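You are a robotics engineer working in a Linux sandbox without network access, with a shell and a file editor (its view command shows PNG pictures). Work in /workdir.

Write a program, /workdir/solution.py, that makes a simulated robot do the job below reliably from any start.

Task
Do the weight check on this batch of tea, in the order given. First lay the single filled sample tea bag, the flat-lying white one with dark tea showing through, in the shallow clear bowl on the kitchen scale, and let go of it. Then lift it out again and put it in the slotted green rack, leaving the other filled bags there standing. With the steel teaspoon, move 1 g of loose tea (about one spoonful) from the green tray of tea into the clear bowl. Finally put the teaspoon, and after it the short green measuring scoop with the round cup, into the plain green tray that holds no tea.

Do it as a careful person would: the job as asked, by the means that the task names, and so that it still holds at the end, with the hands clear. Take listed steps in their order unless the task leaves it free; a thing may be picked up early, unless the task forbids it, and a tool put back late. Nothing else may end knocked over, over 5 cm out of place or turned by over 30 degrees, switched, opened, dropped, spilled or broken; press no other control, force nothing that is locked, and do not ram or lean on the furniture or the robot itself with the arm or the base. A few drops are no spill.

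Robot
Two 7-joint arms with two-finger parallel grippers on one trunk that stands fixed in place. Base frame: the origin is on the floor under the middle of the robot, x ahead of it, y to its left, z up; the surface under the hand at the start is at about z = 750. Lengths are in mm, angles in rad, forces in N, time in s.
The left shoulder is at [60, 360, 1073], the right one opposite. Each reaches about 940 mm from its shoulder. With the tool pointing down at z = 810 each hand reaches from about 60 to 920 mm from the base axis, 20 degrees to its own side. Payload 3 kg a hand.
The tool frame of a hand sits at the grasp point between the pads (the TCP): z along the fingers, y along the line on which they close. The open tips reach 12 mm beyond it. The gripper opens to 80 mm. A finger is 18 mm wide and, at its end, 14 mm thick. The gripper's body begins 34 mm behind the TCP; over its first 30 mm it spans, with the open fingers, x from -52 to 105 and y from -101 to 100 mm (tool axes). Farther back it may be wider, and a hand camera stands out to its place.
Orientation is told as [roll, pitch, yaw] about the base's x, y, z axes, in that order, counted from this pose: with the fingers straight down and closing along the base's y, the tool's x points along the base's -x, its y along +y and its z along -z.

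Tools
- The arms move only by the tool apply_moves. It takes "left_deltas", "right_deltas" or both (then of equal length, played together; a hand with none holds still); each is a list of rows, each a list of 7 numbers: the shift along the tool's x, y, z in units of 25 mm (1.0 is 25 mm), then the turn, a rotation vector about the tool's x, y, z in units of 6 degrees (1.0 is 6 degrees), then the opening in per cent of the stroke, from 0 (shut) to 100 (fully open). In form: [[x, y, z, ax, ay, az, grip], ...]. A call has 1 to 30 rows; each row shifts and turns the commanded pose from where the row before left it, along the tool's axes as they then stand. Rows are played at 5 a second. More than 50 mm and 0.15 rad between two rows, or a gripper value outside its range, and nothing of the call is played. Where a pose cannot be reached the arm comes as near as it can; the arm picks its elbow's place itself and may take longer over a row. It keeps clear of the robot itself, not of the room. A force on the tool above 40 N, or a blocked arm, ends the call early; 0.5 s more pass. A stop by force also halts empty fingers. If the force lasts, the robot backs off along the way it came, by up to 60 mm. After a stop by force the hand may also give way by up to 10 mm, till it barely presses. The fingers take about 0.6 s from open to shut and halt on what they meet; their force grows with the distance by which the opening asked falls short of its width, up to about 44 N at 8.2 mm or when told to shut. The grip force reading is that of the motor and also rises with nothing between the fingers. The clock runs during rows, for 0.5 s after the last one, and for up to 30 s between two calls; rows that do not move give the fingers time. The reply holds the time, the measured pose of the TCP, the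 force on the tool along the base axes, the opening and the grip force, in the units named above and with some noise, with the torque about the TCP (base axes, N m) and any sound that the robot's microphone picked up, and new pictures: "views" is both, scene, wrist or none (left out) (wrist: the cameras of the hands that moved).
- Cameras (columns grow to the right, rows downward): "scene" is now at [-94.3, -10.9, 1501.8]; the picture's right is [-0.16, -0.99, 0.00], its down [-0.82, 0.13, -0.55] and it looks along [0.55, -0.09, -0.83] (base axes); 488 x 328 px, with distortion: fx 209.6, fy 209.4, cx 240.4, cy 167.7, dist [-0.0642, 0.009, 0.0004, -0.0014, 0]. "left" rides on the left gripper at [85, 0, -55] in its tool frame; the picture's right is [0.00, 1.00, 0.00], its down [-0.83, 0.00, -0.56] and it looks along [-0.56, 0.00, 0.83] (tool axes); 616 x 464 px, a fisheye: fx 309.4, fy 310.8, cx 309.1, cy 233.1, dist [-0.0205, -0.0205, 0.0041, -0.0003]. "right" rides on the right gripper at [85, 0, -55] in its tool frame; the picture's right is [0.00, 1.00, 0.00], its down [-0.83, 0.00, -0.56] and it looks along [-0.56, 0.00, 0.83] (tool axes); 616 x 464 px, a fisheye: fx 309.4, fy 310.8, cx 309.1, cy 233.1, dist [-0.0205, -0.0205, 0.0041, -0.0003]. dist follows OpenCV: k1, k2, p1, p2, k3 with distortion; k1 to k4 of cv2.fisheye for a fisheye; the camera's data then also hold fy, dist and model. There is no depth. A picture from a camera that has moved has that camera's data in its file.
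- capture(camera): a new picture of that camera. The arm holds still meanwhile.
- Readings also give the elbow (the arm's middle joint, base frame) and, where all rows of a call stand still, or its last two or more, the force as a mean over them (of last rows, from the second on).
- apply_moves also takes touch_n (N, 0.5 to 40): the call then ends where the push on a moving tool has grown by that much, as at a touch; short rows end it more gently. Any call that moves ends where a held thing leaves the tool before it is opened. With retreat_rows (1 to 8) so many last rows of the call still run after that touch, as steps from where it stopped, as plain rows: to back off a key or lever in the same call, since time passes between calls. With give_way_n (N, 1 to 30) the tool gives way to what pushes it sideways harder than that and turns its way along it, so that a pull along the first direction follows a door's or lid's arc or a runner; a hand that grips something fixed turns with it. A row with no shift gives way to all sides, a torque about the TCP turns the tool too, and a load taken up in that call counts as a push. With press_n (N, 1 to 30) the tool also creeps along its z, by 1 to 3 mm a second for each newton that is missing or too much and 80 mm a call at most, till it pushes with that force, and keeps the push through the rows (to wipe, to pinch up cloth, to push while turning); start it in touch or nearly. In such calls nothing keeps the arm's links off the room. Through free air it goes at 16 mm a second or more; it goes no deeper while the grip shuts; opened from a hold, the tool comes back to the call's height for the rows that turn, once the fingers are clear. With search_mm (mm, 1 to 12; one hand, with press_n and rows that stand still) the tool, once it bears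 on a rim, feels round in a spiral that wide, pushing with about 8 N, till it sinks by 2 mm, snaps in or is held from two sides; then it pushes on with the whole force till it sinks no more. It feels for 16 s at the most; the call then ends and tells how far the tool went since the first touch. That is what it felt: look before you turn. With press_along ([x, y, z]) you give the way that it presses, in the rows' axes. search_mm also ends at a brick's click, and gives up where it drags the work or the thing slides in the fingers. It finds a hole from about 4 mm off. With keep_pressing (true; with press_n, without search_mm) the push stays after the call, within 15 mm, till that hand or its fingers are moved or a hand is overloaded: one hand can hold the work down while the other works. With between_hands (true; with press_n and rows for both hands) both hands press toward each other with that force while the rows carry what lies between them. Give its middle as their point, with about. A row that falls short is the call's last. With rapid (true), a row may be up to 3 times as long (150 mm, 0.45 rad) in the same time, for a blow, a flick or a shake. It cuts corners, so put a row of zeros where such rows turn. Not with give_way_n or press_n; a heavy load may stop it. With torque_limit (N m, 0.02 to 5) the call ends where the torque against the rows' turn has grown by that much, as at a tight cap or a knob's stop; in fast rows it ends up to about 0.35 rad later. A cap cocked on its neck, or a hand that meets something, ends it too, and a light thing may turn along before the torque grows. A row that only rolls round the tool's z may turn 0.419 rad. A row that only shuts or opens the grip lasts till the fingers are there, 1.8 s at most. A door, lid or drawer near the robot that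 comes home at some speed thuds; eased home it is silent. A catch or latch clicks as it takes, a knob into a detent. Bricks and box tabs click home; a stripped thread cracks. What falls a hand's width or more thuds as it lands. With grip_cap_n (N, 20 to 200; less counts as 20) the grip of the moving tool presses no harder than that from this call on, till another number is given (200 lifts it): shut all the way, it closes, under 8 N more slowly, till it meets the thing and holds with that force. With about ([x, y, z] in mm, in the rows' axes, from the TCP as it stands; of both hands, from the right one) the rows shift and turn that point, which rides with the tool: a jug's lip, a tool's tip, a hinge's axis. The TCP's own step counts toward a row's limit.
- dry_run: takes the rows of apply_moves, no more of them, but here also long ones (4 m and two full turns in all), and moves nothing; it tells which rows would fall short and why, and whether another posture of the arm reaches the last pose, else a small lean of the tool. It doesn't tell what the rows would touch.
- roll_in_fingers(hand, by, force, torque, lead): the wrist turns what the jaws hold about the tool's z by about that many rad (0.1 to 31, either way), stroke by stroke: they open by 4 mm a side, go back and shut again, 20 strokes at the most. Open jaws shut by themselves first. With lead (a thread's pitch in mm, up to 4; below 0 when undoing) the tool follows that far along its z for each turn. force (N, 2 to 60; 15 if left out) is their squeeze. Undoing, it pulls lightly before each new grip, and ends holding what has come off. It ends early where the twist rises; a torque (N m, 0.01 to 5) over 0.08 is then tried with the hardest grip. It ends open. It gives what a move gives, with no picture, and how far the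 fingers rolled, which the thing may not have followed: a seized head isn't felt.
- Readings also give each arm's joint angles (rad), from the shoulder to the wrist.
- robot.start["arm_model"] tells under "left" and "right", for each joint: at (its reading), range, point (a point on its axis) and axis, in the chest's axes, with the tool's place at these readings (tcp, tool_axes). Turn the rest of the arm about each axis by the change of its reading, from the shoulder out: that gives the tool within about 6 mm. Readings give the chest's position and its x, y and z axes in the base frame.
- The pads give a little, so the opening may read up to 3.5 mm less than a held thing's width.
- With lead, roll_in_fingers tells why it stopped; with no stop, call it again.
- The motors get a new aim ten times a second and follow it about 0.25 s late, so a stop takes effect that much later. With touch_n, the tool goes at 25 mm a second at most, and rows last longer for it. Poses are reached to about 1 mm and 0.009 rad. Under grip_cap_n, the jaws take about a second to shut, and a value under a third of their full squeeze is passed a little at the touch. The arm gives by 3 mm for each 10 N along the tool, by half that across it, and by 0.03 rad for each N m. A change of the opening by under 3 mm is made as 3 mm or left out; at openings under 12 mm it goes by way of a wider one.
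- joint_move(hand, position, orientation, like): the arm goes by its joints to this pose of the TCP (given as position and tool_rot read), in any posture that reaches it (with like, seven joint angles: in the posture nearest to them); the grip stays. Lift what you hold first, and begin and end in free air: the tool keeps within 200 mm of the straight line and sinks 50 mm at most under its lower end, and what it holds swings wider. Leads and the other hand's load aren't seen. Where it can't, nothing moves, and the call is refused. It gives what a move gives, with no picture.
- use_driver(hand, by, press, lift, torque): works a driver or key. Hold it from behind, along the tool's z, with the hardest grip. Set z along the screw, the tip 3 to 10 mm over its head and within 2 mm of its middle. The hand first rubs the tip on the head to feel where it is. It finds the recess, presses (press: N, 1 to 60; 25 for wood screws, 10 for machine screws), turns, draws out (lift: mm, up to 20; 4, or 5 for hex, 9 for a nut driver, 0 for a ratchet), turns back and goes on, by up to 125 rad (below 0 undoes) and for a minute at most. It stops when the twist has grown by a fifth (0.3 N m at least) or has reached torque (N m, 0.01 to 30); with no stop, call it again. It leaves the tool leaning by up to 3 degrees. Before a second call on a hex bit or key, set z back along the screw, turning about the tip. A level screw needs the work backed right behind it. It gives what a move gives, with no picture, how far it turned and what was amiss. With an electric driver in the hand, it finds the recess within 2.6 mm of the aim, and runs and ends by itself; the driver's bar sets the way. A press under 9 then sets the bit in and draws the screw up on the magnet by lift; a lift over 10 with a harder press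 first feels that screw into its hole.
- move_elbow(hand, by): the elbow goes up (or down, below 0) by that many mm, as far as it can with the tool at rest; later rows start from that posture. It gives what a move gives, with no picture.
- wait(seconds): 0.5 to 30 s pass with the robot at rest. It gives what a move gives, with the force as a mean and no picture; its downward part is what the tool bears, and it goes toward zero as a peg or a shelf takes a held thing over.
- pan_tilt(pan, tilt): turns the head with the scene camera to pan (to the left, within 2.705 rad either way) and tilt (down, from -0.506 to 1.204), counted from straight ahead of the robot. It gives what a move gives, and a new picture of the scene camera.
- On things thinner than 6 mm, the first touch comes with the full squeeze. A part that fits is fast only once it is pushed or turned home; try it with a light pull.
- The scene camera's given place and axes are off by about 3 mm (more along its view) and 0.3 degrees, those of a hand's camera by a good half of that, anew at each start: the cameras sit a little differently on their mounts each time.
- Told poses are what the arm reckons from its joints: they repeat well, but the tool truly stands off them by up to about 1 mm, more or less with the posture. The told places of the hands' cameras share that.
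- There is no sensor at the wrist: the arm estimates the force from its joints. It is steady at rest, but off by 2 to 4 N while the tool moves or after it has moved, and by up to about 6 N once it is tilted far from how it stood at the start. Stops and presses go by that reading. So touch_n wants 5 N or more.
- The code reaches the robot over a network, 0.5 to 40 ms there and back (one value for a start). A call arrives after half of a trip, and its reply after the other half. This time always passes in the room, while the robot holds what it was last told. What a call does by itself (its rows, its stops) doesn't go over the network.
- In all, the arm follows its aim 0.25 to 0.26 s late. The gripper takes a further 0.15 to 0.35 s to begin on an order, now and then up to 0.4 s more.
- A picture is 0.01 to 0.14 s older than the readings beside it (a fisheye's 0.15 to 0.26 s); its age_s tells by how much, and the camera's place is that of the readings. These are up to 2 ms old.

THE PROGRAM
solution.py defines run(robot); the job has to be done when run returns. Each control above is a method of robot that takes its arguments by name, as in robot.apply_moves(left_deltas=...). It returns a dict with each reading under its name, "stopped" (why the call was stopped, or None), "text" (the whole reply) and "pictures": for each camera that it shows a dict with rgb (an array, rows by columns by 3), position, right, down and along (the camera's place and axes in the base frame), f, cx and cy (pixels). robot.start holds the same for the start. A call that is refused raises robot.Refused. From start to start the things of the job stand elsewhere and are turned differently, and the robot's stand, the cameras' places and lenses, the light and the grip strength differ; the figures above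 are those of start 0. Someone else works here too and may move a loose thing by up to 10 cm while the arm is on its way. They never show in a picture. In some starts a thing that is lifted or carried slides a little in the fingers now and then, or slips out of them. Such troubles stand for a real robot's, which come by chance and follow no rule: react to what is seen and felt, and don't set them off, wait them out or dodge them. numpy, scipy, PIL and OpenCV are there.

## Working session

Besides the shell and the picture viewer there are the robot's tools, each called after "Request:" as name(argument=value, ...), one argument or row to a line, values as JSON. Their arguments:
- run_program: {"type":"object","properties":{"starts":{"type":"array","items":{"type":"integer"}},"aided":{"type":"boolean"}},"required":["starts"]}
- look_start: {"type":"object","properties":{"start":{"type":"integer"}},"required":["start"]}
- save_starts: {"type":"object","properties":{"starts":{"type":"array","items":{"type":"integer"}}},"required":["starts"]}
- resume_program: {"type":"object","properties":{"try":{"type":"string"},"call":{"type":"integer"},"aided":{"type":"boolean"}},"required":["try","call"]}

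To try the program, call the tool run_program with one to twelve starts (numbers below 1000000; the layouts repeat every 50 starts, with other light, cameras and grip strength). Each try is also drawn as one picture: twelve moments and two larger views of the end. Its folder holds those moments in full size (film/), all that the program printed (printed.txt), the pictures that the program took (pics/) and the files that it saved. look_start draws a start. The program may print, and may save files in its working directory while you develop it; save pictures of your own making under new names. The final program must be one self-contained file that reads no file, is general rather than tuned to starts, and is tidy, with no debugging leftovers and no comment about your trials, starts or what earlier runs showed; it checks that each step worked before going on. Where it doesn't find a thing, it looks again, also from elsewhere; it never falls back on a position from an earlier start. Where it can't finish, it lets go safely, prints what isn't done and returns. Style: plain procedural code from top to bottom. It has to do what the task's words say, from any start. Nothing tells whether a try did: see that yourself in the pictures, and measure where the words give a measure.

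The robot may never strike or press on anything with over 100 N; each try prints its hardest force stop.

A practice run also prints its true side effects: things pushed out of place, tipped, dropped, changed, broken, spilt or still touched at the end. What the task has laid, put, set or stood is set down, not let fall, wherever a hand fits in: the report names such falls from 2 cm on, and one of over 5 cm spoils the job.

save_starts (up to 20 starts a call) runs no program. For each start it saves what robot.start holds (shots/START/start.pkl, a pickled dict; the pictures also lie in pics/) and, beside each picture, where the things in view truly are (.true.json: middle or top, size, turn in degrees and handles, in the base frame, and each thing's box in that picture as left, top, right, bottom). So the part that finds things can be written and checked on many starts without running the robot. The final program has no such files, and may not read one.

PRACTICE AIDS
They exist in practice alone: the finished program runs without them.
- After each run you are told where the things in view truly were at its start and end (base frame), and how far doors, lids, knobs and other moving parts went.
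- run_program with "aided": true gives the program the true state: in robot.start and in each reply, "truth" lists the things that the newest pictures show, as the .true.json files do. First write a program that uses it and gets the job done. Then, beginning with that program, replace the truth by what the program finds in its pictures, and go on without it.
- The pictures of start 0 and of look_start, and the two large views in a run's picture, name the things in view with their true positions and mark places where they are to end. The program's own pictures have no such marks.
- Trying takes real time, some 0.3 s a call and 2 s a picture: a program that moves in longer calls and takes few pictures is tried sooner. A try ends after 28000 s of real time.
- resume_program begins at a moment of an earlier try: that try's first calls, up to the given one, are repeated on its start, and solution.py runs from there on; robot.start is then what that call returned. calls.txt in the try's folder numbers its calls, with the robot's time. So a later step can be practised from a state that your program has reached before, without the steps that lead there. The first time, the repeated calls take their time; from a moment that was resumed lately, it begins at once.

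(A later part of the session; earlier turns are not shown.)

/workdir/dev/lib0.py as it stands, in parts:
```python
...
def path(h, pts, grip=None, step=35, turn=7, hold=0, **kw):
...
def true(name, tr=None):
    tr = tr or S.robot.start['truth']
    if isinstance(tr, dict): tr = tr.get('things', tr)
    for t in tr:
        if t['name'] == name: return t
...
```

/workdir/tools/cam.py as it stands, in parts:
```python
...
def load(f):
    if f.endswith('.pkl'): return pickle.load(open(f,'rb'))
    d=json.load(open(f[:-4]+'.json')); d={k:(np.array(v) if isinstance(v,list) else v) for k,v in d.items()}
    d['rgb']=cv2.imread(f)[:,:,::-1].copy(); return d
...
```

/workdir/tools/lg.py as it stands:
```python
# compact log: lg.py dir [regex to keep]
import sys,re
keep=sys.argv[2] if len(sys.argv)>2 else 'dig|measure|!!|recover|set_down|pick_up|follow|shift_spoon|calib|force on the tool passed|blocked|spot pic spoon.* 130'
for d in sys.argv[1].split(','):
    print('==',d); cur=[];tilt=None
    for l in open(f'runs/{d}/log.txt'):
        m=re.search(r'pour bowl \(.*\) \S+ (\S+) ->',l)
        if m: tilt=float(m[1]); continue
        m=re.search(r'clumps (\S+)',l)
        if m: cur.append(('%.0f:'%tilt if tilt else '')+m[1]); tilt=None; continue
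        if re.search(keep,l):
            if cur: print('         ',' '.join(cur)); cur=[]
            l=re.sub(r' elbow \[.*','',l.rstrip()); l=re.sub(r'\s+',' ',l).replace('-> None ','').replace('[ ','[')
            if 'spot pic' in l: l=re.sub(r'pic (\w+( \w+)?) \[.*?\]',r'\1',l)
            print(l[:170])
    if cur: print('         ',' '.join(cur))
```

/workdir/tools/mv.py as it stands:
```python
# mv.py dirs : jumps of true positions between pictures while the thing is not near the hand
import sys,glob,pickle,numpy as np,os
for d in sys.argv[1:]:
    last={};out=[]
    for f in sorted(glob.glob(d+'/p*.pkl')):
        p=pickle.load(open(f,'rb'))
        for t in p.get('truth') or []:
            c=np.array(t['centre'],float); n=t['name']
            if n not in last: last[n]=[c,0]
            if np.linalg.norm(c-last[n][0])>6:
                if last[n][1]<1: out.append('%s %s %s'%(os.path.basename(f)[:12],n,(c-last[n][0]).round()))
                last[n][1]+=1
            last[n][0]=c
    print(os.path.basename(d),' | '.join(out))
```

Request:
run_program(
  starts=[55,59,62,63,50,57,52,53,65,51,54,56],
  aided=true,
)

```text
start 55: the program ran to its end; ended at 747 s after 462 calls; force stops 0; side effects: none; picture: runs/024_start55/film.png
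truly, at the start (base frame, mm): sample tea bag middle [590.0, 17.0, 757.0], turned -90.0 degrees; weighing bowl middle [729.0, -364.0, 801.0], turned -90.0 degrees; slotted rack middle [801.0, 215.0, 781.0], turned -90.0 degrees; teaspoon middle [552.0, -153.0, 757.0], turned 122.0 degrees; tea tray middle [802.0, -180.0, 780.0], turned -89.0 degrees; bright green tray middle [791.0, -14.0, 780.0], turned -87.0 degrees; measuring scoop middle [524.0, -446.0, 763.0], turned -120.0 degrees; filled tea bag middle [703.0, 123.0, 825.0], turned -89.0 degrees; filled tea bag middle [723.0, 123.0, 825.0], turned -90.0 degrees; filled tea bag middle [740.0, 123.0, 824.0], turned -89.0 degrees; filled tea bag middle [757.0, 122.0, 826.0], turned -90.0 degrees; filled tea bag middle [710.0, 199.0, 825.0], turned -89.0 degrees; filled tea bag middle [727.0, 198.0, 826.0], turned -91.0 degrees; filled tea bag middle [778.0, 123.0, 825.0], turned -91.0 degrees; filled tea bag middle [748.0, 199.0, 824.0], turned -89.0 degrees; filled tea bag middle [765.0, 197.0, 825.0], turned -89.0 degrees
truly, at the end (base frame, mm): sample tea bag middle [637.0, 172.0, 781.0]; weighing bowl middle [729.0, -364.0, 801.0], turned -90.0 degrees; slotted rack middle [801.0, 215.0, 781.0], turned -90.0 degrees; teaspoon middle [820.0, -39.0, 761.0], turned 3.0 degrees; tea tray middle [802.0, -180.0, 780.0], turned -89.0 degrees; bright green tray middle [791.0, -14.0, 780.0], turned -87.0 degrees; measuring scoop middle [706.0, -29.0, 767.0], turned -88.0 degrees; tare button middle [639.0, -351.0, 772.0], slid to -0.0 (shut 0.0, open 2.0); power button middle [645.0, -331.0, 772.0], slid to -0.0 (shut 0.0, open 2.0); kitchen scale middle [706.0, -358.0, 766.0], turned -105.0 degrees; empty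 tea bag middle [677.0, -507.0, 758.0]; empty tea bag middle [687.0, -516.0, 757.0]; pink basket middle [747.0, -513.0, 786.0], turned -91.0 degrees; empty tea bag middle [766.0, -516.0, 797.0]
truly, parts that move: tare button slides from 0 (shut) to 2 (open) mm: -0 at the start, -0 to -0 on the way, -0 at the end; power button slides from 0 (shut) to 2 (open) mm: -0 at the start, -0 to -0 on the way, -0 at the end
dose_tea: stopped in row 6 (right hand): the held thing left the tool; the commanded pose is now the measured one
tea in the bowl: about 0.85 g
done

start 59: the program ran to its end; ended at 332 s after 212 calls; force stops 0; side effects: none; picture: runs/024_start59/film.png
truly, at the start (base frame, mm): sample tea bag middle [540.0, 67.0, 757.0], turned -90.0 degrees; weighing bowl middle [679.0, -314.0, 801.0], turned -90.0 degrees; slotted rack middle [751.0, 265.0, 781.0], turned -90.0 degrees; teaspoon middle [465.0, -55.0, 757.0], turned -98.0 degrees; tea tray middle [752.0, -130.0, 780.0], turned -89.0 degrees; bright green tray middle [741.0, 36.0, 780.0], turned -87.0 degrees; measuring scoop middle [482.0, -243.0, 763.0], turned -68.0 degrees; filled tea bag middle [653.0, 173.0, 825.0], turned -89.0 degrees; filled tea bag middle [673.0, 173.0, 825.0], turned -90.0 degrees; filled tea bag middle [690.0, 173.0, 824.0], turned -89.0 degrees; filled tea bag middle [660.0, 249.0, 825.0], turned -89.0 degrees; filled tea bag middle [707.0, 172.0, 826.0], turned -90.0 degrees; filled tea bag middle [677.0, 248.0, 826.0], turned -91.0 degrees; filled tea bag middle [698.0, 249.0, 824.0], turned -89.0 degrees; filled tea bag middle [728.0, 173.0, 825.0], turned -91.0 degrees; filled tea bag middle [715.0, 247.0, 825.0], turned -89.0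 degrees
truly, at the end (base frame, mm): sample tea bag middle [579.0, 223.0, 783.0]; weighing bowl middle [679.0, -314.0, 801.0], turned -90.0 degrees; slotted rack middle [751.0, 265.0, 781.0], turned -90.0 degrees; teaspoon middle [769.0, 12.0, 761.0], turned 2.0 degrees; tea tray middle [752.0, -130.0, 780.0], turned -89.0 degrees; bright green tray middle [740.0, 36.0, 780.0], turned -87.0 degrees; measuring scoop middle [655.0, 23.0, 767.0], turned -122.0 degrees; tare button middle [589.0, -301.0, 772.0], slid to -0.0 (shut 0.0, open 2.0); power button middle [595.0, -281.0, 772.0], slid to -0.0 (shut 0.0, open 2.0); kitchen scale middle [656.0, -308.0, 766.0], turned -105.0 degrees; empty tea bag middle [627.0, -457.0, 758.0]; empty tea bag middle [637.0, -466.0, 757.0]; pink basket middle [697.0, -463.0, 786.0], turned -91.0 degrees; empty tea bag middle [716.0, -466.0, 797.0]; bag bundle middle [745.0, -464.0, 798.0], turned -91.0 degrees; filled tea bag middle [667.0, 324.0, 826.0], turned -89.0 degrees
truly, parts that move: tare button slides from 0 (shut) to 2 (open) mm: -0 at the start, -0 to -0 on the way, -0 at the end; power button slides from 0 (shut) to 2 (open) mm: -0 at the start, -0 to -0 on the way, -0 at the end
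tea in the bowl: about 0.89 g
done

start 62: the program ran to its end; ended at 645 s after 382 calls; force stops 0; side effects: none; picture: runs/024_start62/film.png
truly, at the start (base frame, mm): sample tea bag middle [590.0, 67.0, 757.0], turned -90.0 degrees; weighing bowl middle [729.0, -314.0, 801.0], turned -90.0 degrees; slotted rack middle [801.0, 265.0, 781.0], turned -90.0 degrees; teaspoon middle [582.0, -112.0, 757.0], turned -76.0 degrees; tea tray middle [802.0, -130.0, 780.0], turned -88.0 degrees; bright green tray middle [791.0, 36.0, 780.0], turned -87.0 degrees; measuring scoop middle [541.0, -479.0, 763.0], turned 101.0 degrees; filled tea bag middle [703.0, 173.0, 825.0], turned -89.0 degrees; filled tea bag middle [723.0, 174.0, 825.0], turned -90.0 degrees; filled tea bag middle [710.0, 250.0, 825.0], turned -89.0 degrees; filled tea bag middle [740.0, 173.0, 824.0], turned -89.0 degrees; filled tea bag middle [727.0, 249.0, 826.0], turned -91.0 degrees; filled tea bag middle [757.0, 172.0, 826.0], turned -90.0 degrees; filled tea bag middle [747.0, 249.0, 824.0], turned -89.0 degrees; filled tea bag middle [778.0, 173.0, 825.0], turned -91.0 degrees; filled tea bag middle [765.0, 247.0, 825.0], turned -89.0 degrees
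truly, at the end (base frame, mm): sample tea bag middle [638.0, 222.0, 781.0]; weighing bowl middle [729.0, -314.0, 801.0], turned -90.0 degrees; slotted rack middle [801.0, 265.0, 781.0], turned -90.0 degrees; teaspoon middle [790.0, 11.0, 761.0], turned 2.0 degrees; tea tray middle [802.0, -130.0, 780.0], turned -88.0 degrees; bright green tray middle [791.0, 36.0, 780.0], turned -87.0 degrees; measuring scoop middle [704.0, 36.0, 767.0], turned 166.0 degrees; tare button middle [639.0, -301.0, 772.0], slid to -0.0 (shut 0.0, open 2.0); power button middle [645.0, -281.0, 772.0], slid to -0.0 (shut 0.0, open 2.0); kitchen scale middle [706.0, -308.0, 766.0], turned -105.0 degrees; empty tea bag middle [676.0, -452.0, 756.0]; empty tea bag middle [677.0, -456.0, 758.0]; empty tea bag middle [687.0, -466.0, 757.0]; pink basket middle [747.0, -462.0, 786.0], turned -91.0 degrees; empty tea bag middle [766.0, -465.0, 797.0]; bag bundle middle [795.0, -464.0, 798.0], turned -91.0 degrees
truly, parts that move: tare button slides from 0 (shut) to 2 (open) mm: -0 at the start, -0 to -0 on the way, -0 at the end; power button slides from 0 (shut) to 2 (open) mm: -0 at the start, -0 to -0 on the way, -0 at the end
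tea in the bowl: about 0.89 g
done

start 63: the program ran to its end; ended at 355 s after 220 calls; force stops 0; side effects: none; picture: runs/024_start63/film.png
truly, at the start (base frame, mm): sample tea bag middle [590.0, 67.0, 757.0], turned -90.0 degrees; weighing bowl middle [729.0, -314.0, 801.0], turned -90.0 degrees; slotted rack middle [801.0, 265.0, 781.0], turned -90.0 degrees; teaspoon middle [522.0, -157.0, 757.0], turned -83.0 degrees; tea tray middle [802.0, -130.0, 780.0], turned -89.0 degrees; bright green tray middle [791.0, 36.0, 780.0], turned -87.0 degrees; measuring scoop middle [537.0, -387.0, 763.0], turned 89.0 degrees; filled tea bag middle [703.0, 173.0, 825.0], turned -89.0 degrees; filled tea bag middle [723.0, 173.0, 825.0], turned -90.0 degrees
truly, at the end (base frame, mm): sample tea bag middle [640.0, 205.0, 782.0]; weighing bowl middle [729.0, -314.0, 801.0], turned -90.0 degrees; slotted rack middle [801.0, 265.0, 781.0], turned -90.0 degrees; teaspoon middle [783.0, 11.0, 761.0], turned 3.0 degrees; tea tray middle [802.0, -130.0, 780.0], turned -89.0 degrees; bright green tray middle [790.0, 36.0, 780.0], turned -87.0 degrees; measuring scoop middle [713.0, 31.0, 767.0], turned -8.0 degrees; kitchen scale middle [706.0, -308.0, 766.0], turned -105.0 degrees; empty tea bag middle [677.0, -457.0, 758.0]; empty tea bag middle [687.0, -466.0, 757.0]; pink basket middle [747.0, -463.0, 786.0], turned -91.0 degrees; empty tea bag middle [766.0, -466.0, 797.0]; bag bundle middle [795.0, -464.0, 798.0], turned -91.0 degrees
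truly, parts that move: tare button slides from 0 (shut) to 2 (open) mm: -0 at the start, -0 to -0 on the way, -0 at the end; power button slides from 0 (shut) to 2 (open) mm: -0 at the start, -0 to -0 on the way, -0 at the end
tea in the bowl: about 0.87 g
done

start 50: the program ran to its end; ended at 364 s after 232 calls; force stops 0; side effects: none; picture: runs/024_start50/film.png
truly, at the start (base frame, mm): sample tea bag middle [540.0, 117.0, 757.0], turned -90.0 degrees; weighing bowl middle [679.0, -264.0, 801.0], turned -90.0 degrees; slotted rack middle [751.0, 315.0, 781.0], turned -90.0 degrees; teaspoon middle [469.0, -115.0, 757.0], turned -93.0 degrees; tea tray middle [752.0, -80.0, 780.0], turned -89.0 degrees; bright green tray middle [741.0, 86.0, 780.0], turned -87.0 degrees; measuring scoop middle [484.0, -247.0, 763.0], turned 167.0 degrees; filled tea bag middle [653.0, 223.0, 825.0], turned -89.0 degrees; filled tea bag middle [673.0, 223.0, 825.0], turned -90.0 degrees; filled tea bag middle [690.0, 223.0, 824.0], turned -89.0 degrees; tare button middle [589.0, -251.0, 772.0], slid to -0.0 (shut 0.0, open 2.0); filled tea bag middle [707.0, 222.0, 826.0], turned -90.0 degrees; power button middle [595.0, -231.0, 772.0], slid to -0.0 (shut 0.0, open 2.0); filled tea bag middle [728.0, 223.0, 825.0], turned -91.0 degrees; filled tea bag middle [745.0, 223.0, 825.0], turned -90.0 degrees; filled tea bag middle [660.0, 299.0, 825.0], turned -89.0 degrees
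truly, at the end (base frame, mm): sample tea bag middle [582.0, 261.0, 782.0]; weighing bowl middle [679.0, -264.0, 801.0], turned -90.0 degrees; slotted rack middle [751.0, 315.0, 781.0], turned -90.0 degrees; teaspoon middle [740.0, 59.0, 761.0], turned 3.0 degrees; tea tray middle [752.0, -80.0, 780.0], turned -89.0 degrees; bright green tray middle [741.0, 86.0, 780.0], turned -87.0 degrees; measuring scoop middle [656.0, 75.0, 767.0], turned -123.0 degrees; tare button middle [589.0, -251.0, 772.0], slid to -0.0 (shut 0.0, open 2.0); power button middle [595.0, -231.0, 772.0], slid to -0.0 (shut 0.0, open 2.0); kitchen scale middle [656.0, -258.0, 766.0], turned -105.0 degrees; empty tea bag middle [626.0, -402.0, 756.0]; empty tea bag middle [627.0, -407.0, 758.0]; empty tea bag middle [637.0, -416.0, 757.0]; pink basket middle [697.0, -413.0, 786.0], turned -91.0 degrees; empty tea bag middle [716.0, -416.0, 797.0]; bag bundle middle [745.0, -414.0, 798.0], turned -91.0 degrees
truly, parts that move: tare button slides from 0 (shut) to 2 (open) mm: -0 at the start, -0 to -0 on the way, -0 at the end; power button slides from 0 (shut) to 2 (open) mm: -0 at the start, -0 to -0 on the way, -0 at the end
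tea in the bowl: about 1.16 g
done

start 57: the program ran to its end; ended at 464 s after 276 calls; force stops 0; side effects: none; picture: runs/024_start57/film.png
truly, at the start (base frame, mm): sample tea bag middle [490.0, 67.0, 757.0], turned -90.0 degrees; weighing bowl middle [629.0, -314.0, 801.0], turned -90.0 degrees; slotted rack middle [701.0, 265.0, 781.0], turned -90.0 degrees; teaspoon middle [504.0, -53.0, 757.0], turned 88.0 degrees; tea tray middle [702.0, -130.0, 780.0], turned -88.0 degrees; bright green tray middle [691.0, 36.0, 780.0], turned -87.0 degrees; measuring scoop middle [451.0, -335.0, 763.0], turned 69.0 degrees; filled tea bag middle [640.0, 173.0, 824.0], turned -89.0 degrees; filled tea bag middle [623.0, 174.0, 825.0], turned -90.0 degrees; filled tea bag middle [657.0, 172.0, 826.0], turned -90.0 degrees; filled tea bag middle [603.0, 173.0, 825.0], turned -89.0 degrees; filled tea bag middle [678.0, 173.0, 825.0], turned -91.0 degrees; filled tea bag middle [695.0, 173.0, 825.0], turned -90.0 degrees; filled tea bag middle [717.0, 174.0, 824.0], turned -91.0 degrees; filled tea bag middle [734.0, 171.0, 827.0], turned -91.0 degrees; filled tea bag middle [627.0, 249.0, 826.0], turned -91.0 degrees
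truly, at the end (base frame, mm): sample tea bag middle [539.0, 222.0, 781.0]; weighing bowl middle [629.0, -314.0, 801.0], turned -90.0 degrees; slotted rack middle [701.0, 265.0, 781.0], turned -90.0 degrees; teaspoon middle [721.0, 13.0, 761.0], turned 3.0 degrees; tea tray middle [702.0, -130.0, 780.0], turned -88.0 degrees; bright green tray middle [691.0, 36.0, 780.0], turned -87.0 degrees; measuring scoop middle [616.0, 29.0, 767.0], turned -16.0 degrees; tare button middle [539.0, -301.0, 772.0], slid to -0.0 (shut 0.0, open 2.0); power button middle [545.0, -281.0, 772.0], slid to -0.0 (shut 0.0, open 2.0); kitchen scale middle [606.0, -308.0, 766.0], turned -105.0 degrees; empty tea bag middle [576.0, -452.0, 756.0]; empty tea bag middle [577.0, -456.0, 758.0]; empty tea bag middle [587.0, -466.0, 757.0]; empty tea bag middle [666.0, -465.0, 797.0]; pink basket middle [647.0, -462.0, 786.0], turned -91.0 degrees; bag bundle middle [695.0, -464.0, 798.0], turned -91.0 degrees
truly, parts that move: power button slides from 0 (shut) to 2 (open) mm: -0 at the start, -0 to -0 on the way, -0 at the end; tare button slides from 0 (shut) to 2 (open) mm: -0 at the start, -0 to -0 on the way, -0 at the end
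tea in the bowl: about 0.92 g
done

start 52: the program ran to its end; ended at 316 s after 202 calls; force stops 0; side effects: none; picture: runs/024_start52/film.png
truly, at the start (base frame, mm): sample tea bag middle [590.0, 67.0, 757.0], turned -90.0 degrees; weighing bowl middle [729.0, -314.0, 801.0], turned -90.0 degrees; slotted rack middle [801.0, 265.0, 781.0], turned -90.0 degrees; teaspoon middle [551.0, -95.0, 757.0], turned 163.0 degrees; tea tray middle [802.0, -130.0, 780.0], turned -89.0 degrees; bright green tray middle [791.0, 36.0, 780.0], turned -87.0 degrees; measuring scoop middle [526.0, -337.0, 763.0], turned 128.0 degrees; tare button middle [639.0, -301.0, 772.0], slid to -0.0 (shut 0.0, open 2.0); power button middle [645.0, -281.0, 772.0], slid to -0.0 (shut 0.0, open 2.0); filled tea bag middle [703.0, 173.0, 825.0], turned -89.0 degrees; filled tea bag middle [723.0, 173.0, 825.0], turned -90.0 degrees; filled tea bag middle [740.0, 173.0, 824.0], turned -89.0 degrees; filled tea bag middle [710.0, 249.0, 825.0], turned -89.0 degrees; filled tea bag middle [757.0, 172.0, 826.0], turned -90.0 degrees; filled tea bag middle [727.0, 248.0, 826.0], turned -91.0 degrees; filled tea bag middle [778.0, 173.0, 825.0], turned -91.0 degrees
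truly, at the end (base frame, mm): sample tea bag middle [640.0, 205.0, 782.0]; weighing bowl middle [729.0, -315.0, 801.0], turned -90.0 degrees; slotted rack middle [801.0, 265.0, 781.0], turned -90.0 degrees; teaspoon middle [780.0, 9.0, 761.0], turned 3.0 degrees; tea tray middle [802.0, -130.0, 780.0], turned -89.0 degrees; bright green tray middle [791.0, 36.0, 780.0], turned -87.0 degrees; measuring scoop middle [709.0, 23.0, 767.0], turned -124.0 degrees; tare button middle [639.0, -301.0, 772.0], slid to -0.0 (shut 0.0, open 2.0); power button middle [645.0, -281.0, 772.0], slid to -0.0 (shut 0.0, open 2.0); kitchen scale middle [706.0, -308.0, 766.0], turned -105.0 degrees; empty tea bag middle [676.0, -452.0, 756.0]; empty tea bag middle [677.0, -457.0, 758.0]; empty tea bag middle [687.0, -466.0, 757.0]; pink basket middle [747.0, -463.0, 786.0], turned -91.0 degrees; empty tea bag middle [766.0, -466.0, 797.0]; bag bundle middle [795.0, -464.0, 798.0], turned -91.0 degrees
truly, parts that move: tare button slides from 0 (shut) to 2 (open) mm: -0 at the start, -0 to -0 on the way, -0 at the end; power button slides from 0 (shut) to 2 (open) mm: -0 at the start, -0 to -0 on the way, -0 at the end
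tea in the bowl: about 0.92 g
done

start 53: the program ran to its end; ended at 403 s after 248 calls; force stops 0; side effects: none; picture: runs/024_start53/film.png
truly, at the start (base frame, mm): sample tea bag middle [490.0, 67.0, 757.0], turned -90.0 degrees; weighing bowl middle [629.0, -314.0, 801.0], turned -90.0 degrees; slotted rack middle [701.0, 265.0, 781.0], turned -90.0 degrees; teaspoon middle [432.0, -69.0, 757.0], turned 101.0 degrees; tea tray middle [702.0, -130.0, 780.0], turned -89.0 degrees; bright green tray middle [691.0, 36.0, 780.0], turned -87.0 degrees; measuring scoop middle [460.0, -320.0, 763.0], turned 92.0 degrees; empty tea bag middle [666.0, -466.0, 797.0]; tare button middle [539.0, -301.0, 772.0], slid to -0.0 (shut 0.0, open 2.0); power button middle [545.0, -281.0, 772.0], slid to -0.0 (shut 0.0, open 2.0); pink basket middle [647.0, -463.0, 786.0], turned -91.0 degrees; kitchen scale middle [606.0, -308.0, 766.0], turned -105.0 degrees; bag bundle middle [695.0, -464.0, 798.0], turned -91.0 degrees; empty tea bag middle [577.0, -457.0, 758.0]; empty tea bag middle [576.0, -452.0, 756.0]; empty tea bag middle [567.0, -458.0, 754.0]
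truly, at the end (base frame, mm): sample tea bag middle [550.0, 213.0, 782.0]; weighing bowl middle [629.0, -314.0, 801.0], turned -90.0 degrees; slotted rack middle [701.0, 265.0, 781.0], turned -90.0 degrees; teaspoon middle [716.0, 12.0, 761.0], turned 4.0 degrees; tea tray middle [702.0, -130.0, 780.0], turned -89.0 degrees; bright green tray middle [691.0, 36.0, 780.0], turned -87.0 degrees; measuring scoop middle [605.0, 33.0, 767.0], turned 177.0 degrees; tare button middle [539.0, -301.0, 772.0], slid to -0.0 (shut 0.0, open 2.0); power button middle [545.0, -281.0, 772.0], slid to -0.0 (shut 0.0, open 2.0); kitchen scale middle [606.0, -308.0, 766.0], turned -105.0 degrees; empty tea bag middle [576.0, -452.0, 756.0]; empty tea bag middle [577.0, -457.0, 758.0]; empty tea bag middle [587.0, -466.0, 757.0]; empty tea bag middle [666.0, -466.0, 797.0]; pink basket middle [647.0, -463.0, 786.0], turned -91.0 degrees; bag bundle middle [695.0, -464.0, 798.0], turned -91.0 degrees
truly, parts that move: tare button slides from 0 (shut) to 2 (open) mm: -0 at the start, -0 to -0 on the way, -0 at the end; power button slides from 0 (shut) to 2 (open) mm: -0 at the start, -0 to -0 on the way, -0 at the end
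tea in the bowl: about 0.81 g
done

start 65: the program ran to its end; ended at 476 s after 293 calls; force stops 0; side effects: none; picture: runs/024_start65/film.png
truly, at the start (base frame, mm): sample tea bag middle [540.0, 17.0, 757.0], turned -90.0 degrees; weighing bowl middle [679.0, -364.0, 801.0], turned -90.0 degrees; slotted rack middle [751.0, 215.0, 781.0], turned -90.0 degrees; teaspoon middle [486.0, -220.0, 757.0], turned 58.0 degrees; tea tray middle [752.0, -180.0, 780.0], turned -88.0 degrees; bright green tray middle [741.0, -14.0, 780.0], turned -87.0 degrees; measuring scoop middle [478.0, -410.0, 763.0], turned -48.0 degrees; kitchen scale middle [656.0, -358.0, 766.0], turned -105.0 degrees; filled tea bag middle [653.0, 123.0, 825.0], turned -89.0 degrees; filled tea bag middle [673.0, 124.0, 825.0], turned -90.0 degrees; empty tea bag middle [627.0, -506.0, 758.0]; filled tea bag middle [660.0, 200.0, 825.0], turned -89.0 degrees; filled tea bag middle [690.0, 123.0, 824.0], turned -89.0 degrees; empty tea bag middle [637.0, -516.0, 757.0]; empty tea bag middle [716.0, -515.0, 797.0]; filled tea bag middle [677.0, 199.0, 826.0], turned -91.0 degrees
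truly, at the end (base frame, mm): sample tea bag middle [588.0, 173.0, 781.0]; weighing bowl middle [679.0, -364.0, 801.0], turned -90.0 degrees; slotted rack middle [751.0, 216.0, 781.0], turned -90.0 degrees; teaspoon middle [770.0, -37.0, 761.0], turned 3.0 degrees; tea tray middle [752.0, -180.0, 780.0], turned -88.0 degrees; bright green tray middle [741.0, -14.0, 780.0], turned -87.0 degrees; measuring scoop middle [674.0, -4.0, 767.0], turned 57.0 degrees; tare button middle [589.0, -351.0, 772.0], slid to -0.0 (shut 0.0, open 2.0); kitchen scale middle [656.0, -358.0, 766.0], turned -105.0 degrees; empty tea bag middle [627.0, -506.0, 758.0]; empty tea bag middle [637.0, -516.0, 757.0]; pink basket middle [697.0, -512.0, 786.0], turned -91.0 degrees; empty tea bag middle [716.0, -515.0, 797.0]; bag bundle middle [745.0, -514.0, 798.0], turned -91.0 degrees; filled tea bag middle [667.0, 274.0, 826.0], turned -89.0 degrees; bag bundle middle [770.0, -514.0, 798.0], turned -92.0 degrees
truly, parts that move: tare button slides from 0 (shut) to 2 (open) mm: -0 at the start, -0 to -0 on the way, -0 at the end; power button slides from 0 (shut) to 2 (open) mm: -0 at the start, -0 to -0 on the way, -0 at the end
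tea in the bowl: about 0.90 g
done

start 51: the program ran to its end; ended at 404 s after 251 calls; force stops 0; side effects: none; picture: runs/024_start51/film.png
truly, at the start (base frame, mm): sample tea bag middle [590.0, 117.0, 757.0], turned -90.0 degrees; weighing bowl middle [729.0, -264.0, 801.0], turned -90.0 degrees; slotted rack middle [801.0, 315.0, 781.0], turned -90.0 degrees; teaspoon middle [552.0, -93.0, 757.0], turned -29.0 degrees; tea tray middle [802.0, -80.0, 780.0], turned -89.0 degrees; bright green tray middle [791.0, 86.0, 780.0], turned -87.0 degrees; measuring scoop middle [542.0, -210.0, 763.0], turned -22.0 degrees; filled tea bag middle [703.0, 223.0, 825.0], turned -89.0 degrees; filled tea bag middle [723.0, 223.0, 825.0], turned -90.0 degrees; filled tea bag middle [740.0, 223.0, 824.0], turned -89.0 degrees; filled tea bag middle [710.0, 299.0, 825.0], turned -89.0 degrees; filled tea bag middle [757.0, 222.0, 826.0], turned -90.0 degrees; filled tea bag middle [727.0, 298.0, 826.0], turned -91.0 degrees; filled tea bag middle [748.0, 299.0, 824.0], turned -89.0 degrees; filled tea bag middle [778.0, 223.0, 825.0], turned -91.0 degrees; filled tea bag middle [765.0, 297.0, 825.0], turned -89.0 degrees
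truly, at the end (base frame, mm): sample tea bag middle [635.0, 255.0, 781.0]; weighing bowl middle [729.0, -264.0, 801.0], turned -90.0 degrees; slotted rack middle [801.0, 315.0, 781.0], turned -90.0 degrees; teaspoon middle [760.0, 58.0, 761.0], turned 2.0 degrees; tea tray middle [802.0, -80.0, 780.0], turned -89.0 degrees; bright green tray middle [791.0, 86.0, 780.0], turned -87.0 degrees; measuring scoop middle [724.0, 91.0, 767.0], turned 39.0 degrees; tare button middle [639.0, -251.0, 772.0], slid to -0.0 (shut 0.0, open 2.0); power button middle [645.0, -231.0, 772.0], slid to -0.0 (shut 0.0, open 2.0); empty tea bag middle [667.0, -408.0, 754.0]; empty tea bag middle [676.0, -402.0, 756.0]; empty tea bag middle [677.0, -407.0, 758.0]; kitchen scale middle [706.0, -258.0, 766.0], turned -105.0 degrees; empty tea bag middle [687.0, -416.0, 757.0]; pink basket middle [747.0, -413.0, 786.0], turned -91.0 degrees; empty tea bag middle [766.0, -416.0, 797.0]
truly, parts that move: tare button slides from 0 (shut) to 2 (open) mm: -0 at the start, -0 to -0 on the way, -0 at the end; power button slides from 0 (shut) to 2 (open) mm: -0 at the start, -0 to -0 on the way, -0 at the end
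tea in the bowl: about 0.91 g
done

start 54: the program ran to its end; ended at 589 s after 358 calls; force stops 0; side effects: none; picture: runs/024_start54/film.png
truly, at the start (base frame, mm): sample tea bag middle [540.0, 17.0, 757.0], turned -90.0 degrees; weighing bowl middle [679.0, -364.0, 801.0], turned -90.0 degrees; slotted rack middle [751.0, 215.0, 781.0], turned -90.0 degrees; teaspoon middle [505.0, -115.0, 757.0], turned 3.0 degrees; tea tray middle [752.0, -180.0, 780.0], turned -88.0 degrees; bright green tray middle [741.0, -14.0, 780.0], turned -87.0 degrees; measuring scoop middle [479.0, -360.0, 763.0], turned 37.0 degrees; filled tea bag middle [660.0, 200.0, 825.0], turned -89.0 degrees; filled tea bag middle [677.0, 199.0, 826.0], turned -91.0 degrees; filled tea bag middle [653.0, 123.0, 825.0], turned -89.0 degrees; filled tea bag middle [697.0, 199.0, 824.0], turned -89.0 degrees; filled tea bag middle [673.0, 124.0, 825.0], turned -90.0 degrees; filled tea bag middle [690.0, 123.0, 824.0], turned -89.0 degrees; filled tea bag middle [715.0, 197.0, 825.0], turned -89.0 degrees; filled tea bag middle [707.0, 122.0, 826.0], turned -90.0 degrees; filled tea bag middle [732.0, 199.0, 826.0], turned -90.0 degrees
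truly, at the end (base frame, mm): sample tea bag middle [588.0, 170.0, 781.0]; weighing bowl middle [678.0, -364.0, 801.0], turned -89.0 degrees; slotted rack middle [751.0, 215.0, 781.0], turned -90.0 degrees; teaspoon middle [770.0, -40.0, 761.0], turned 3.0 degrees; tea tray middle [752.0, -180.0, 780.0], turned -88.0 degrees; bright green tray middle [741.0, -14.0, 780.0], turned -87.0 degrees; measuring scoop middle [665.0, -3.0, 767.0], turned 108.0 degrees; power button middle [595.0, -331.0, 772.0], slid to -0.0 (shut 0.0, open 2.0); tare button middle [589.0, -351.0, 772.0], slid to -0.0 (shut 0.0, open 2.0); kitchen scale middle [656.0, -358.0, 766.0], turned -105.0 degrees; empty tea bag middle [627.0, -506.0, 758.0]; empty tea bag middle [637.0, -516.0, 757.0]; pink basket middle [697.0, -513.0, 786.0], turned -91.0 degrees; empty tea bag middle [716.0, -515.0, 797.0]; bag bundle middle [745.0, -514.0, 798.0], turned -91.0 degrees; filled tea bag middle [667.0, 274.0, 826.0], turned -89.0 degrees
truly, parts that move: tare button slides from 0 (shut) to 2 (open) mm: -0 at the start, -0 to -0 on the way, -0 at the end; power button slides from 0 (shut) to 2 (open) mm: -0 at the start, -0 to -0 on the way, -0 at the end
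tea in the bowl: about 0.95 g
done

start 56: the program ran to its end; ended at 356 s after 221 calls; force stops 0; side effects: none; picture: runs/024_start56/film.png
truly, at the start (base frame, mm): sample tea bag middle [540.0, 67.0, 757.0], turned -90.0 degrees; weighing bowl middle [679.0, -314.0, 801.0], turned -90.0 degrees; slotted rack middle [751.0, 265.0, 781.0], turned -90.0 degrees; teaspoon middle [469.0, -72.0, 757.0], turned 98.0 degrees; tea tray middle [752.0, -130.0, 780.0], turned -89.0 degrees; bright green tray middle [741.0, 36.0, 780.0], turned -87.0 degrees; measuring scoop middle [476.0, -275.0, 763.0], turned -108.0 degrees; filled tea bag middle [653.0, 173.0, 825.0], turned -89.0 degrees; filled tea bag middle [673.0, 173.0, 825.0], turned -90.0 degrees; filled tea bag middle [690.0, 173.0, 824.0], turned -89.0 degrees; filled tea bag middle [707.0, 172.0, 826.0], turned -90.0 degrees; filled tea bag middle [660.0, 249.0, 825.0], turned -89.0 degrees; filled tea bag middle [677.0, 248.0, 826.0], turned -91.0 degrees; filled tea bag middle [728.0, 173.0, 825.0], turned -91.0 degrees; filled tea bag middle [698.0, 249.0, 824.0], turned -89.0 degrees; filled tea bag middle [745.0, 173.0, 825.0], turned -90.0 degrees
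truly, at the end (base frame, mm): sample tea bag middle [587.0, 222.0, 781.0]; weighing bowl middle [678.0, -314.0, 801.0], turned -90.0 degrees; slotted rack middle [751.0, 265.0, 781.0], turned -90.0 degrees; teaspoon middle [769.0, 13.0, 761.0], turned 3.0 degrees; tea tray middle [752.0, -130.0, 780.0], turned -89.0 degrees; bright green tray middle [740.0, 36.0, 780.0], turned -87.0 degrees; measuring scoop middle [656.0, 24.0, 767.0], turned -123.0 degrees; tare button middle [589.0, -301.0, 772.0], slid to -0.0 (shut 0.0, open 2.0); power button middle [595.0, -281.0, 772.0], slid to -0.0 (shut 0.0, open 2.0); kitchen scale middle [656.0, -308.0, 766.0], turned -105.0 degrees; empty tea bag middle [627.0, -457.0, 758.0]; empty tea bag middle [637.0, -466.0, 757.0]; pink basket middle [697.0, -463.0, 786.0], turned -91.0 degrees; empty tea bag middle [716.0, -466.0, 797.0]; bag bundle middle [745.0, -464.0, 798.0], turned -91.0 degrees; filled tea bag middle [667.0, 324.0, 826.0], turned -89.0 degrees
truly, parts that move: power button slides from 0 (shut) to 2 (open) mm: -0 at the start, -0 to -0 on the way, -0 at the end; tare button slides from 0 (shut) to 2 (open) mm: -0 at the start, -0 to -0 on the way, -0 at the end
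tea in the bowl: about 0.81 g
done
```

```bash
cd /workdir; cat tools/fin.py; python3 tools/lg.py 024_start55,024_start62,024_start54 'dig|measure|!!|recover|shift_spoon|force on the tool passed|blocked|left the tool' | cut -c1-150
```

```text
# fin.py dirs: rectified bowl at the last weigh_by_eye, with the area count
import sys,glob,pickle
exec(''.join(open(f).read() for f in sorted(glob.glob('src/[a-f]_*.py'))))
ims=[]
for d in sys.argv[1:]:
    p=pickle.load(open(sorted(glob.glob(d+'/p*_weigh_by_eye.pkl'))[-1],'rb')); p['maps']=colour_maps(p,p['last']['right_opening'])
    b,sc=sharpen(p,'bowl',p['things']['bowl'])
    steps = np.arange(-66, 66, 0.4)
    points = lattice(steps, steps, [0]).reshape(len(steps), len(steps), 3)
    points[..., 2] = np.interp(np.hypot(points[..., 0], points[..., 1]), [45, 60, 70, 79], [37, 44, 55, 70])
    im=sample(p,p['rgb'],points+b[:3])[...,::-1].copy()
    cv2.putText(im,'%s %.1f'%(d[5:],shaded_area(p,b)/40),(2,14),0,0.5,(255,0,0),1); ims.append(im)
while len(ims)%5: ims.append(ims[0]*0)
cv2.imwrite('view/a.png',np.vstack([np.hstack(ims[i:i+5]) for i in range(0,len(ims),5)]))
== 024_start55
 176.8 shift_spoon pic -> None
 198.4 move [array([558.7, -160.9, 825.5, 224.9, 19.9, 0.1])] -> stopped in row 6 (right hand): the held thing left the tool; the comma hand [558.8 -1
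 198.4 pick_up spoon .. !! Mishap('stopped in row 6 (right hand): the held thing left the tool; the commanded pose is now the measured one')
 201.9 recover hand [558.4 -160.9 863.9 224.8 19.9 0.1] open 25.9 f 0
 268.7 measure_spoon -> [0.3 -0.1 19.6] p29 truetilt 18 mytilt 0.0 open 5.8
 300.8 measure_spoon -> [0.1 3.2 -2.1] p32 truetilt 2 mytilt 3.3 open 5.8
          0.0
 313.0 dig 0 81 -> None
          24:0.0 36:2.0 41:2.0 46:1.9 51:4.0 55:4.0 59:7.4 61:7.4 62:7.4
 424.4 measure_spoon -> [-4.3 20.2 -4.2] p43 truetilt 15 mytilt 17.1 open 5.4
 460.4 measure_spoon -> [-0.4 2.1 -5.5] p46 truetilt 1 mytilt 2.1 open 5.4
 470.6 dig -30 71 -> None
          20:8.4 28:8.5 36:8.4 38:8.4 40:8.4 42:8.3 44:8.6 46:10.2 48:10.0 50:9.9 52:10.1 54:10.1 56:10.1 58:10.1 60:9.9 62:10.1
 647.5 measure_spoon -> [-1.1 20.7 3.5] p63 truetilt 16 mytilt 18.6 open 5.4
 683.8 measure_spoon -> [-0.7 4.9 -4.2] p66 truetilt 4 mytilt 4.7 open 5.4
== 024_start62
 184.5 shift_spoon pic -> None
 208.1 measure_spoon -> [0.4 2.1 2.4] p23 truetilt 6 mytilt 2.1 open 6.2
          0.0
 220.2 dig 0 81 -> None
          24:0.0 36:1.6 41:2.3 46:2.4 51:3.4 55:3.2 60:5.3 62:7.3
 316.7 measure_spoon -> [4.2 2.5 3.2] p33 truetilt 5 mytilt 0.2 open 6.0
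 326.3 dig -30 71 -> None
          20:7.2 29:7.3 37:7.3 39:7.3 42:7.4 44:8.3 46:8.1 48:8.1 50:8.2 52:8.2 54:8.7 56:8.8 58:8.8 60:8.8 62:8.8 62:8.8
 511.5 measure_spoon -> [11.3 2.6 2.6] p50 truetilt 4 mytilt 0.0 open 6.5
 542.1 measure_spoon -> [0.5 2.1 0.9] p53 truetilt 1 mytilt 2.3 open 6.2
 551.5 dig 30 71 -> None
          20:8.8 28:10.6
 582.5 measure_spoon -> [1.5 2.3 -7.7] p56 truetilt 2 mytilt -0.1 open 6.0
== 024_start54
 172.5 measure_spoon -> [-0.1 2. -0.4] p21 truetilt 1 mytilt 2.3 open 6.2
          0.0
 184.9 dig 0 81 -> None
          24:0.0 36:1.0 42:1.0 47:4.9 51:4.8 54:7.1 57:8.1 59:8.2 61:8.1 62:8.1
 316.9 measure_spoon -> [-1.5 13.1 -6.8] p33 truetilt 8 mytilt 11.1 open 5.5
 349.2 measure_spoon -> [1.2 1.7 1.5] p36 truetilt 1 mytilt 2.0 open 5.9
 358.8 dig -30 71 -> None
          20:8.1 28:8.1 36:8.1 38:8.0 40:8.1 42:8.5 44:8.5 46:9.5 48:9.6 50:9.5 52:9.6 54:9.6 56:9.4 58:11.4
 527.6 measure_spoon -> [5. 9.1 8.1] p51 truetilt 6 mytilt 7.2 open 5.9
```

```bash
cd /workdir; python3 tools/fin.py runs/024_start* 2>&1 | tail -15
```

```text
(no output)
```

View /workdir/view/a.png

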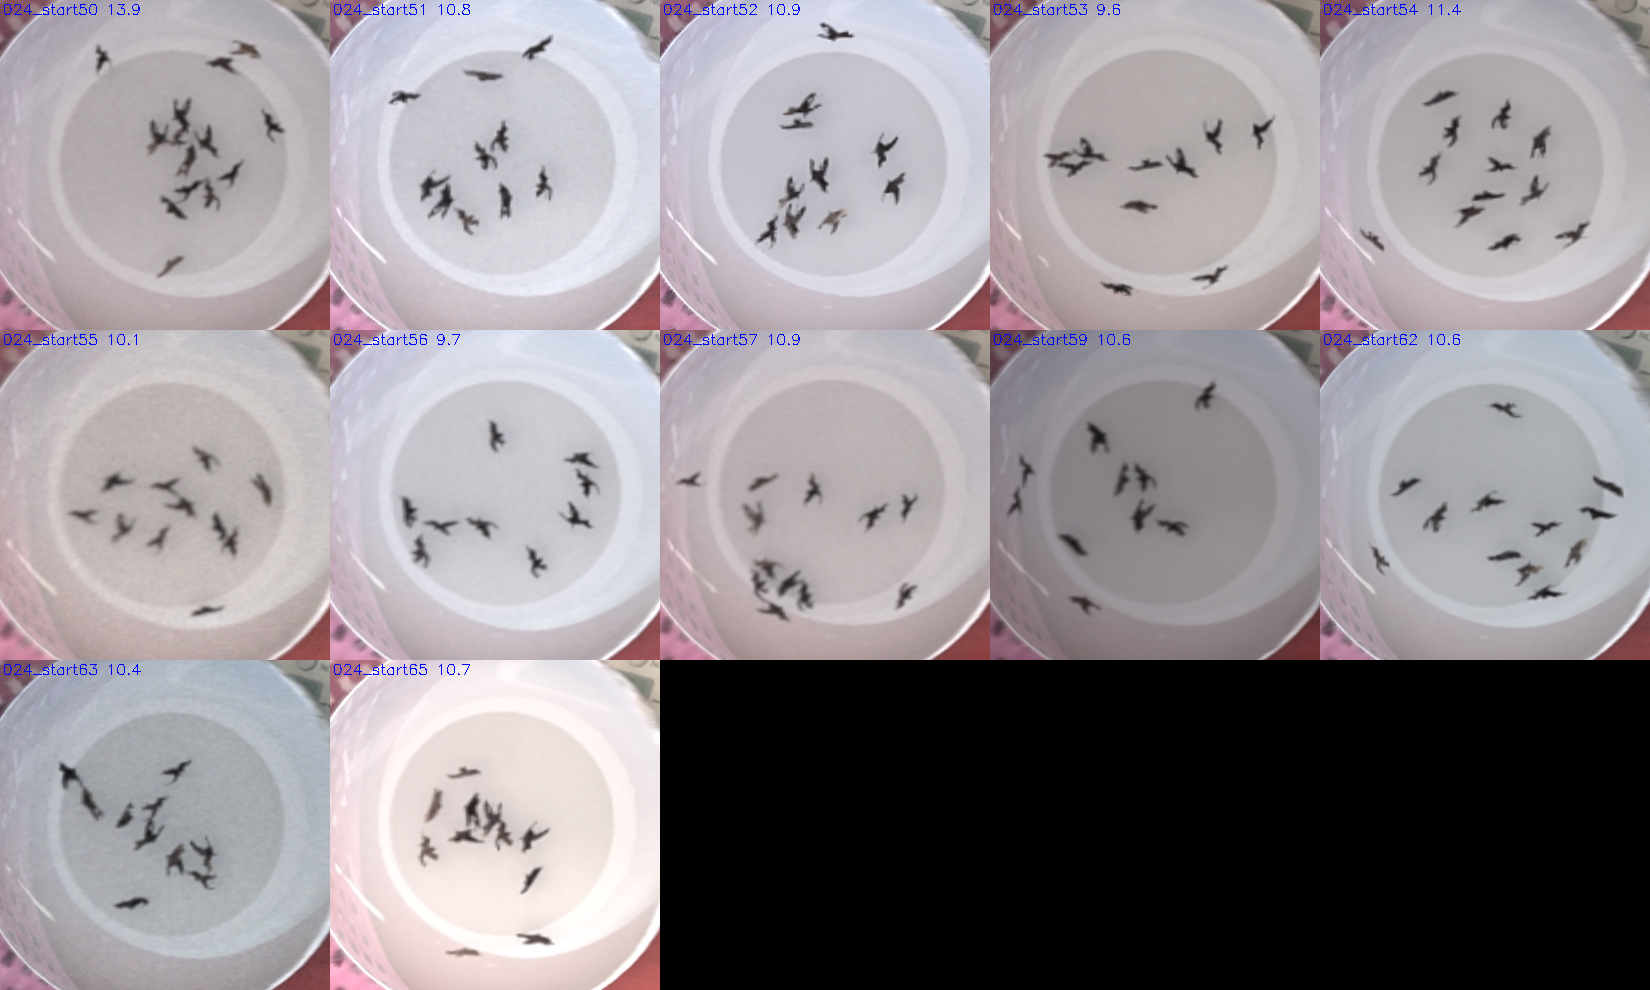

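```bash
cd /workdir; ls runs/024_start55 | grep -v pkl; cat > tools/mv2.py <<'E'
import sys,glob,pickle,json,numpy as np,os
K=['sample tea bag','teaspoon','measuring scoop','weighing bowl','tea tray','bright green tray','slotted rack','pink basket']
for d in sys.argv[1:]:
    n=int(d.split('start')[1])%50
    st={}
    for f in glob.glob(f'shots/{n}/**/*.true.json',recursive=True):
        j=json.load(open(f)); j=j if isinstance(j,list) else j.get('things',j)
        for t in j: st[t['name']]=np.array(t['centre'])
    first={}
    for f in sorted(glob.glob(d+'/p*.pkl'))[:9]:
        for t in pickle.load(open(f,'rb')).get('truth') or []: first.setdefault(t['name'],np.array(t['centre']))
    print(os.path.basename(d),[(k,(first[k]-st[k]).round().tolist()) for k in K if k in st and k in first and np.linalg.norm(first[k]-st[k])>3],len([k for k in K if k in st and k in first]))
E
python3 tools/mv2.py runs/019_* runs/023_* runs/024_*; python3 tools/mv.py runs/024_* | sed 's/p00[0-9]_survey[^|]*| //g'
```

```text
calls.txt
film
film.png
log.txt
pics
printed.txt
solution.py
019_start1 [] 7
019_start10 [] 7
019_start12 [] 7
019_start4 [] 7
019_start5 [] 7
019_start6 [] 7
019_start8 [] 8
019_start9 [] 7
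023_start0 [] 8
023_start10 [] 7
023_start11 [] 7
023_start12 [] 7
023_start13 [] 8
023_start14 [] 7
023_start16 [] 7
023_start17 [] 7
023_start18 [] 7
023_start19 [] 8
024_start50 [] 8
024_start51 [] 7
024_start52 [] 7
024_start53 [] 7
024_start54 [] 7
024_start55 [] 7
024_start56 [] 7
024_start57 [] 7
024_start59 [] 7
024_start62 [] 7
024_start63 [] 8
024_start65 [] 8
024_start50 p010_put_in. sample tea bag [ 136. -380.  111.] | p021_measure teaspoon [26. 30. 78.] | p040_put_in. measuring scoop [174. 321.  73.]
024_start51 p010_put_in. sample tea bag [ 134. -382.  120.] | p021_measure teaspoon [-11.   7.  78.] | p043_put_in. measuring scoop [182. 300.  74.]
024_start52 p010_put_in. sample tea bag [ 136. -383.  111.] | p021_measure teaspoon [ -5. -42.  78.] | p036_put_in. measuring scoop [182. 359.  73.]
024_start53 p010_put_in. sample tea bag [ 138. -377.  110.] | p021_measure teaspoon [ 10. -69.  76.] | p041_put_in. measuring scoop [145. 355.  76.]
024_start54 p010_put_in. sample tea bag [ 137. -373.  114.] | p021_measure teaspoon [-16. -70.  77.] | p057_put_in. measuring scoop [186. 358.  74.]
024_start55 p010_put_in. sample tea bag [ 138. -376.  109.] | p021_locate. teaspoon [16.  3.  0.] | p072_put_in. measuring scoop [183. 418.  75.]
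024_start56 p010_put_in. sample tea bag [ 141. -372.  110.] | p021_measure teaspoon [ 16. -65.  77.] | p039_put_in. measuring scoop [181. 298.  73.]
024_start57 p010_put_in. sample tea bag [ 135. -383.  111.] | p021_locate. teaspoon [-45.   0.   0.] | p044_put_in. measuring scoop [164. 360.  77.]
024_start59 p010_put_in. sample tea bag [ 133. -384.  110.] | p021_measure teaspoon [ 26. -81.  77.] | p036_put_in. measuring scoop [174. 266.  74.]
024_start62 p010_put_in. sample tea bag [ 137. -382.  114.] | p021_locate. teaspoon [-15.  -1.   0.] | p062_put_in. measuring scoop [164. 518.  77.]
024_start63 p010_put_in. sample tea bag [ 141. -373.  109.] | p021_measure teaspoon [19. 23. 79.] | p039_put_in. measuring scoop [176. 416.  76.]
024_start65 p010_put_in. sample tea bag [ 138. -376.  108.] | p021_measure teaspoon [ 6. 38. 78.] | p047_put_in. measuring scoop [196. 407.  73.]
```

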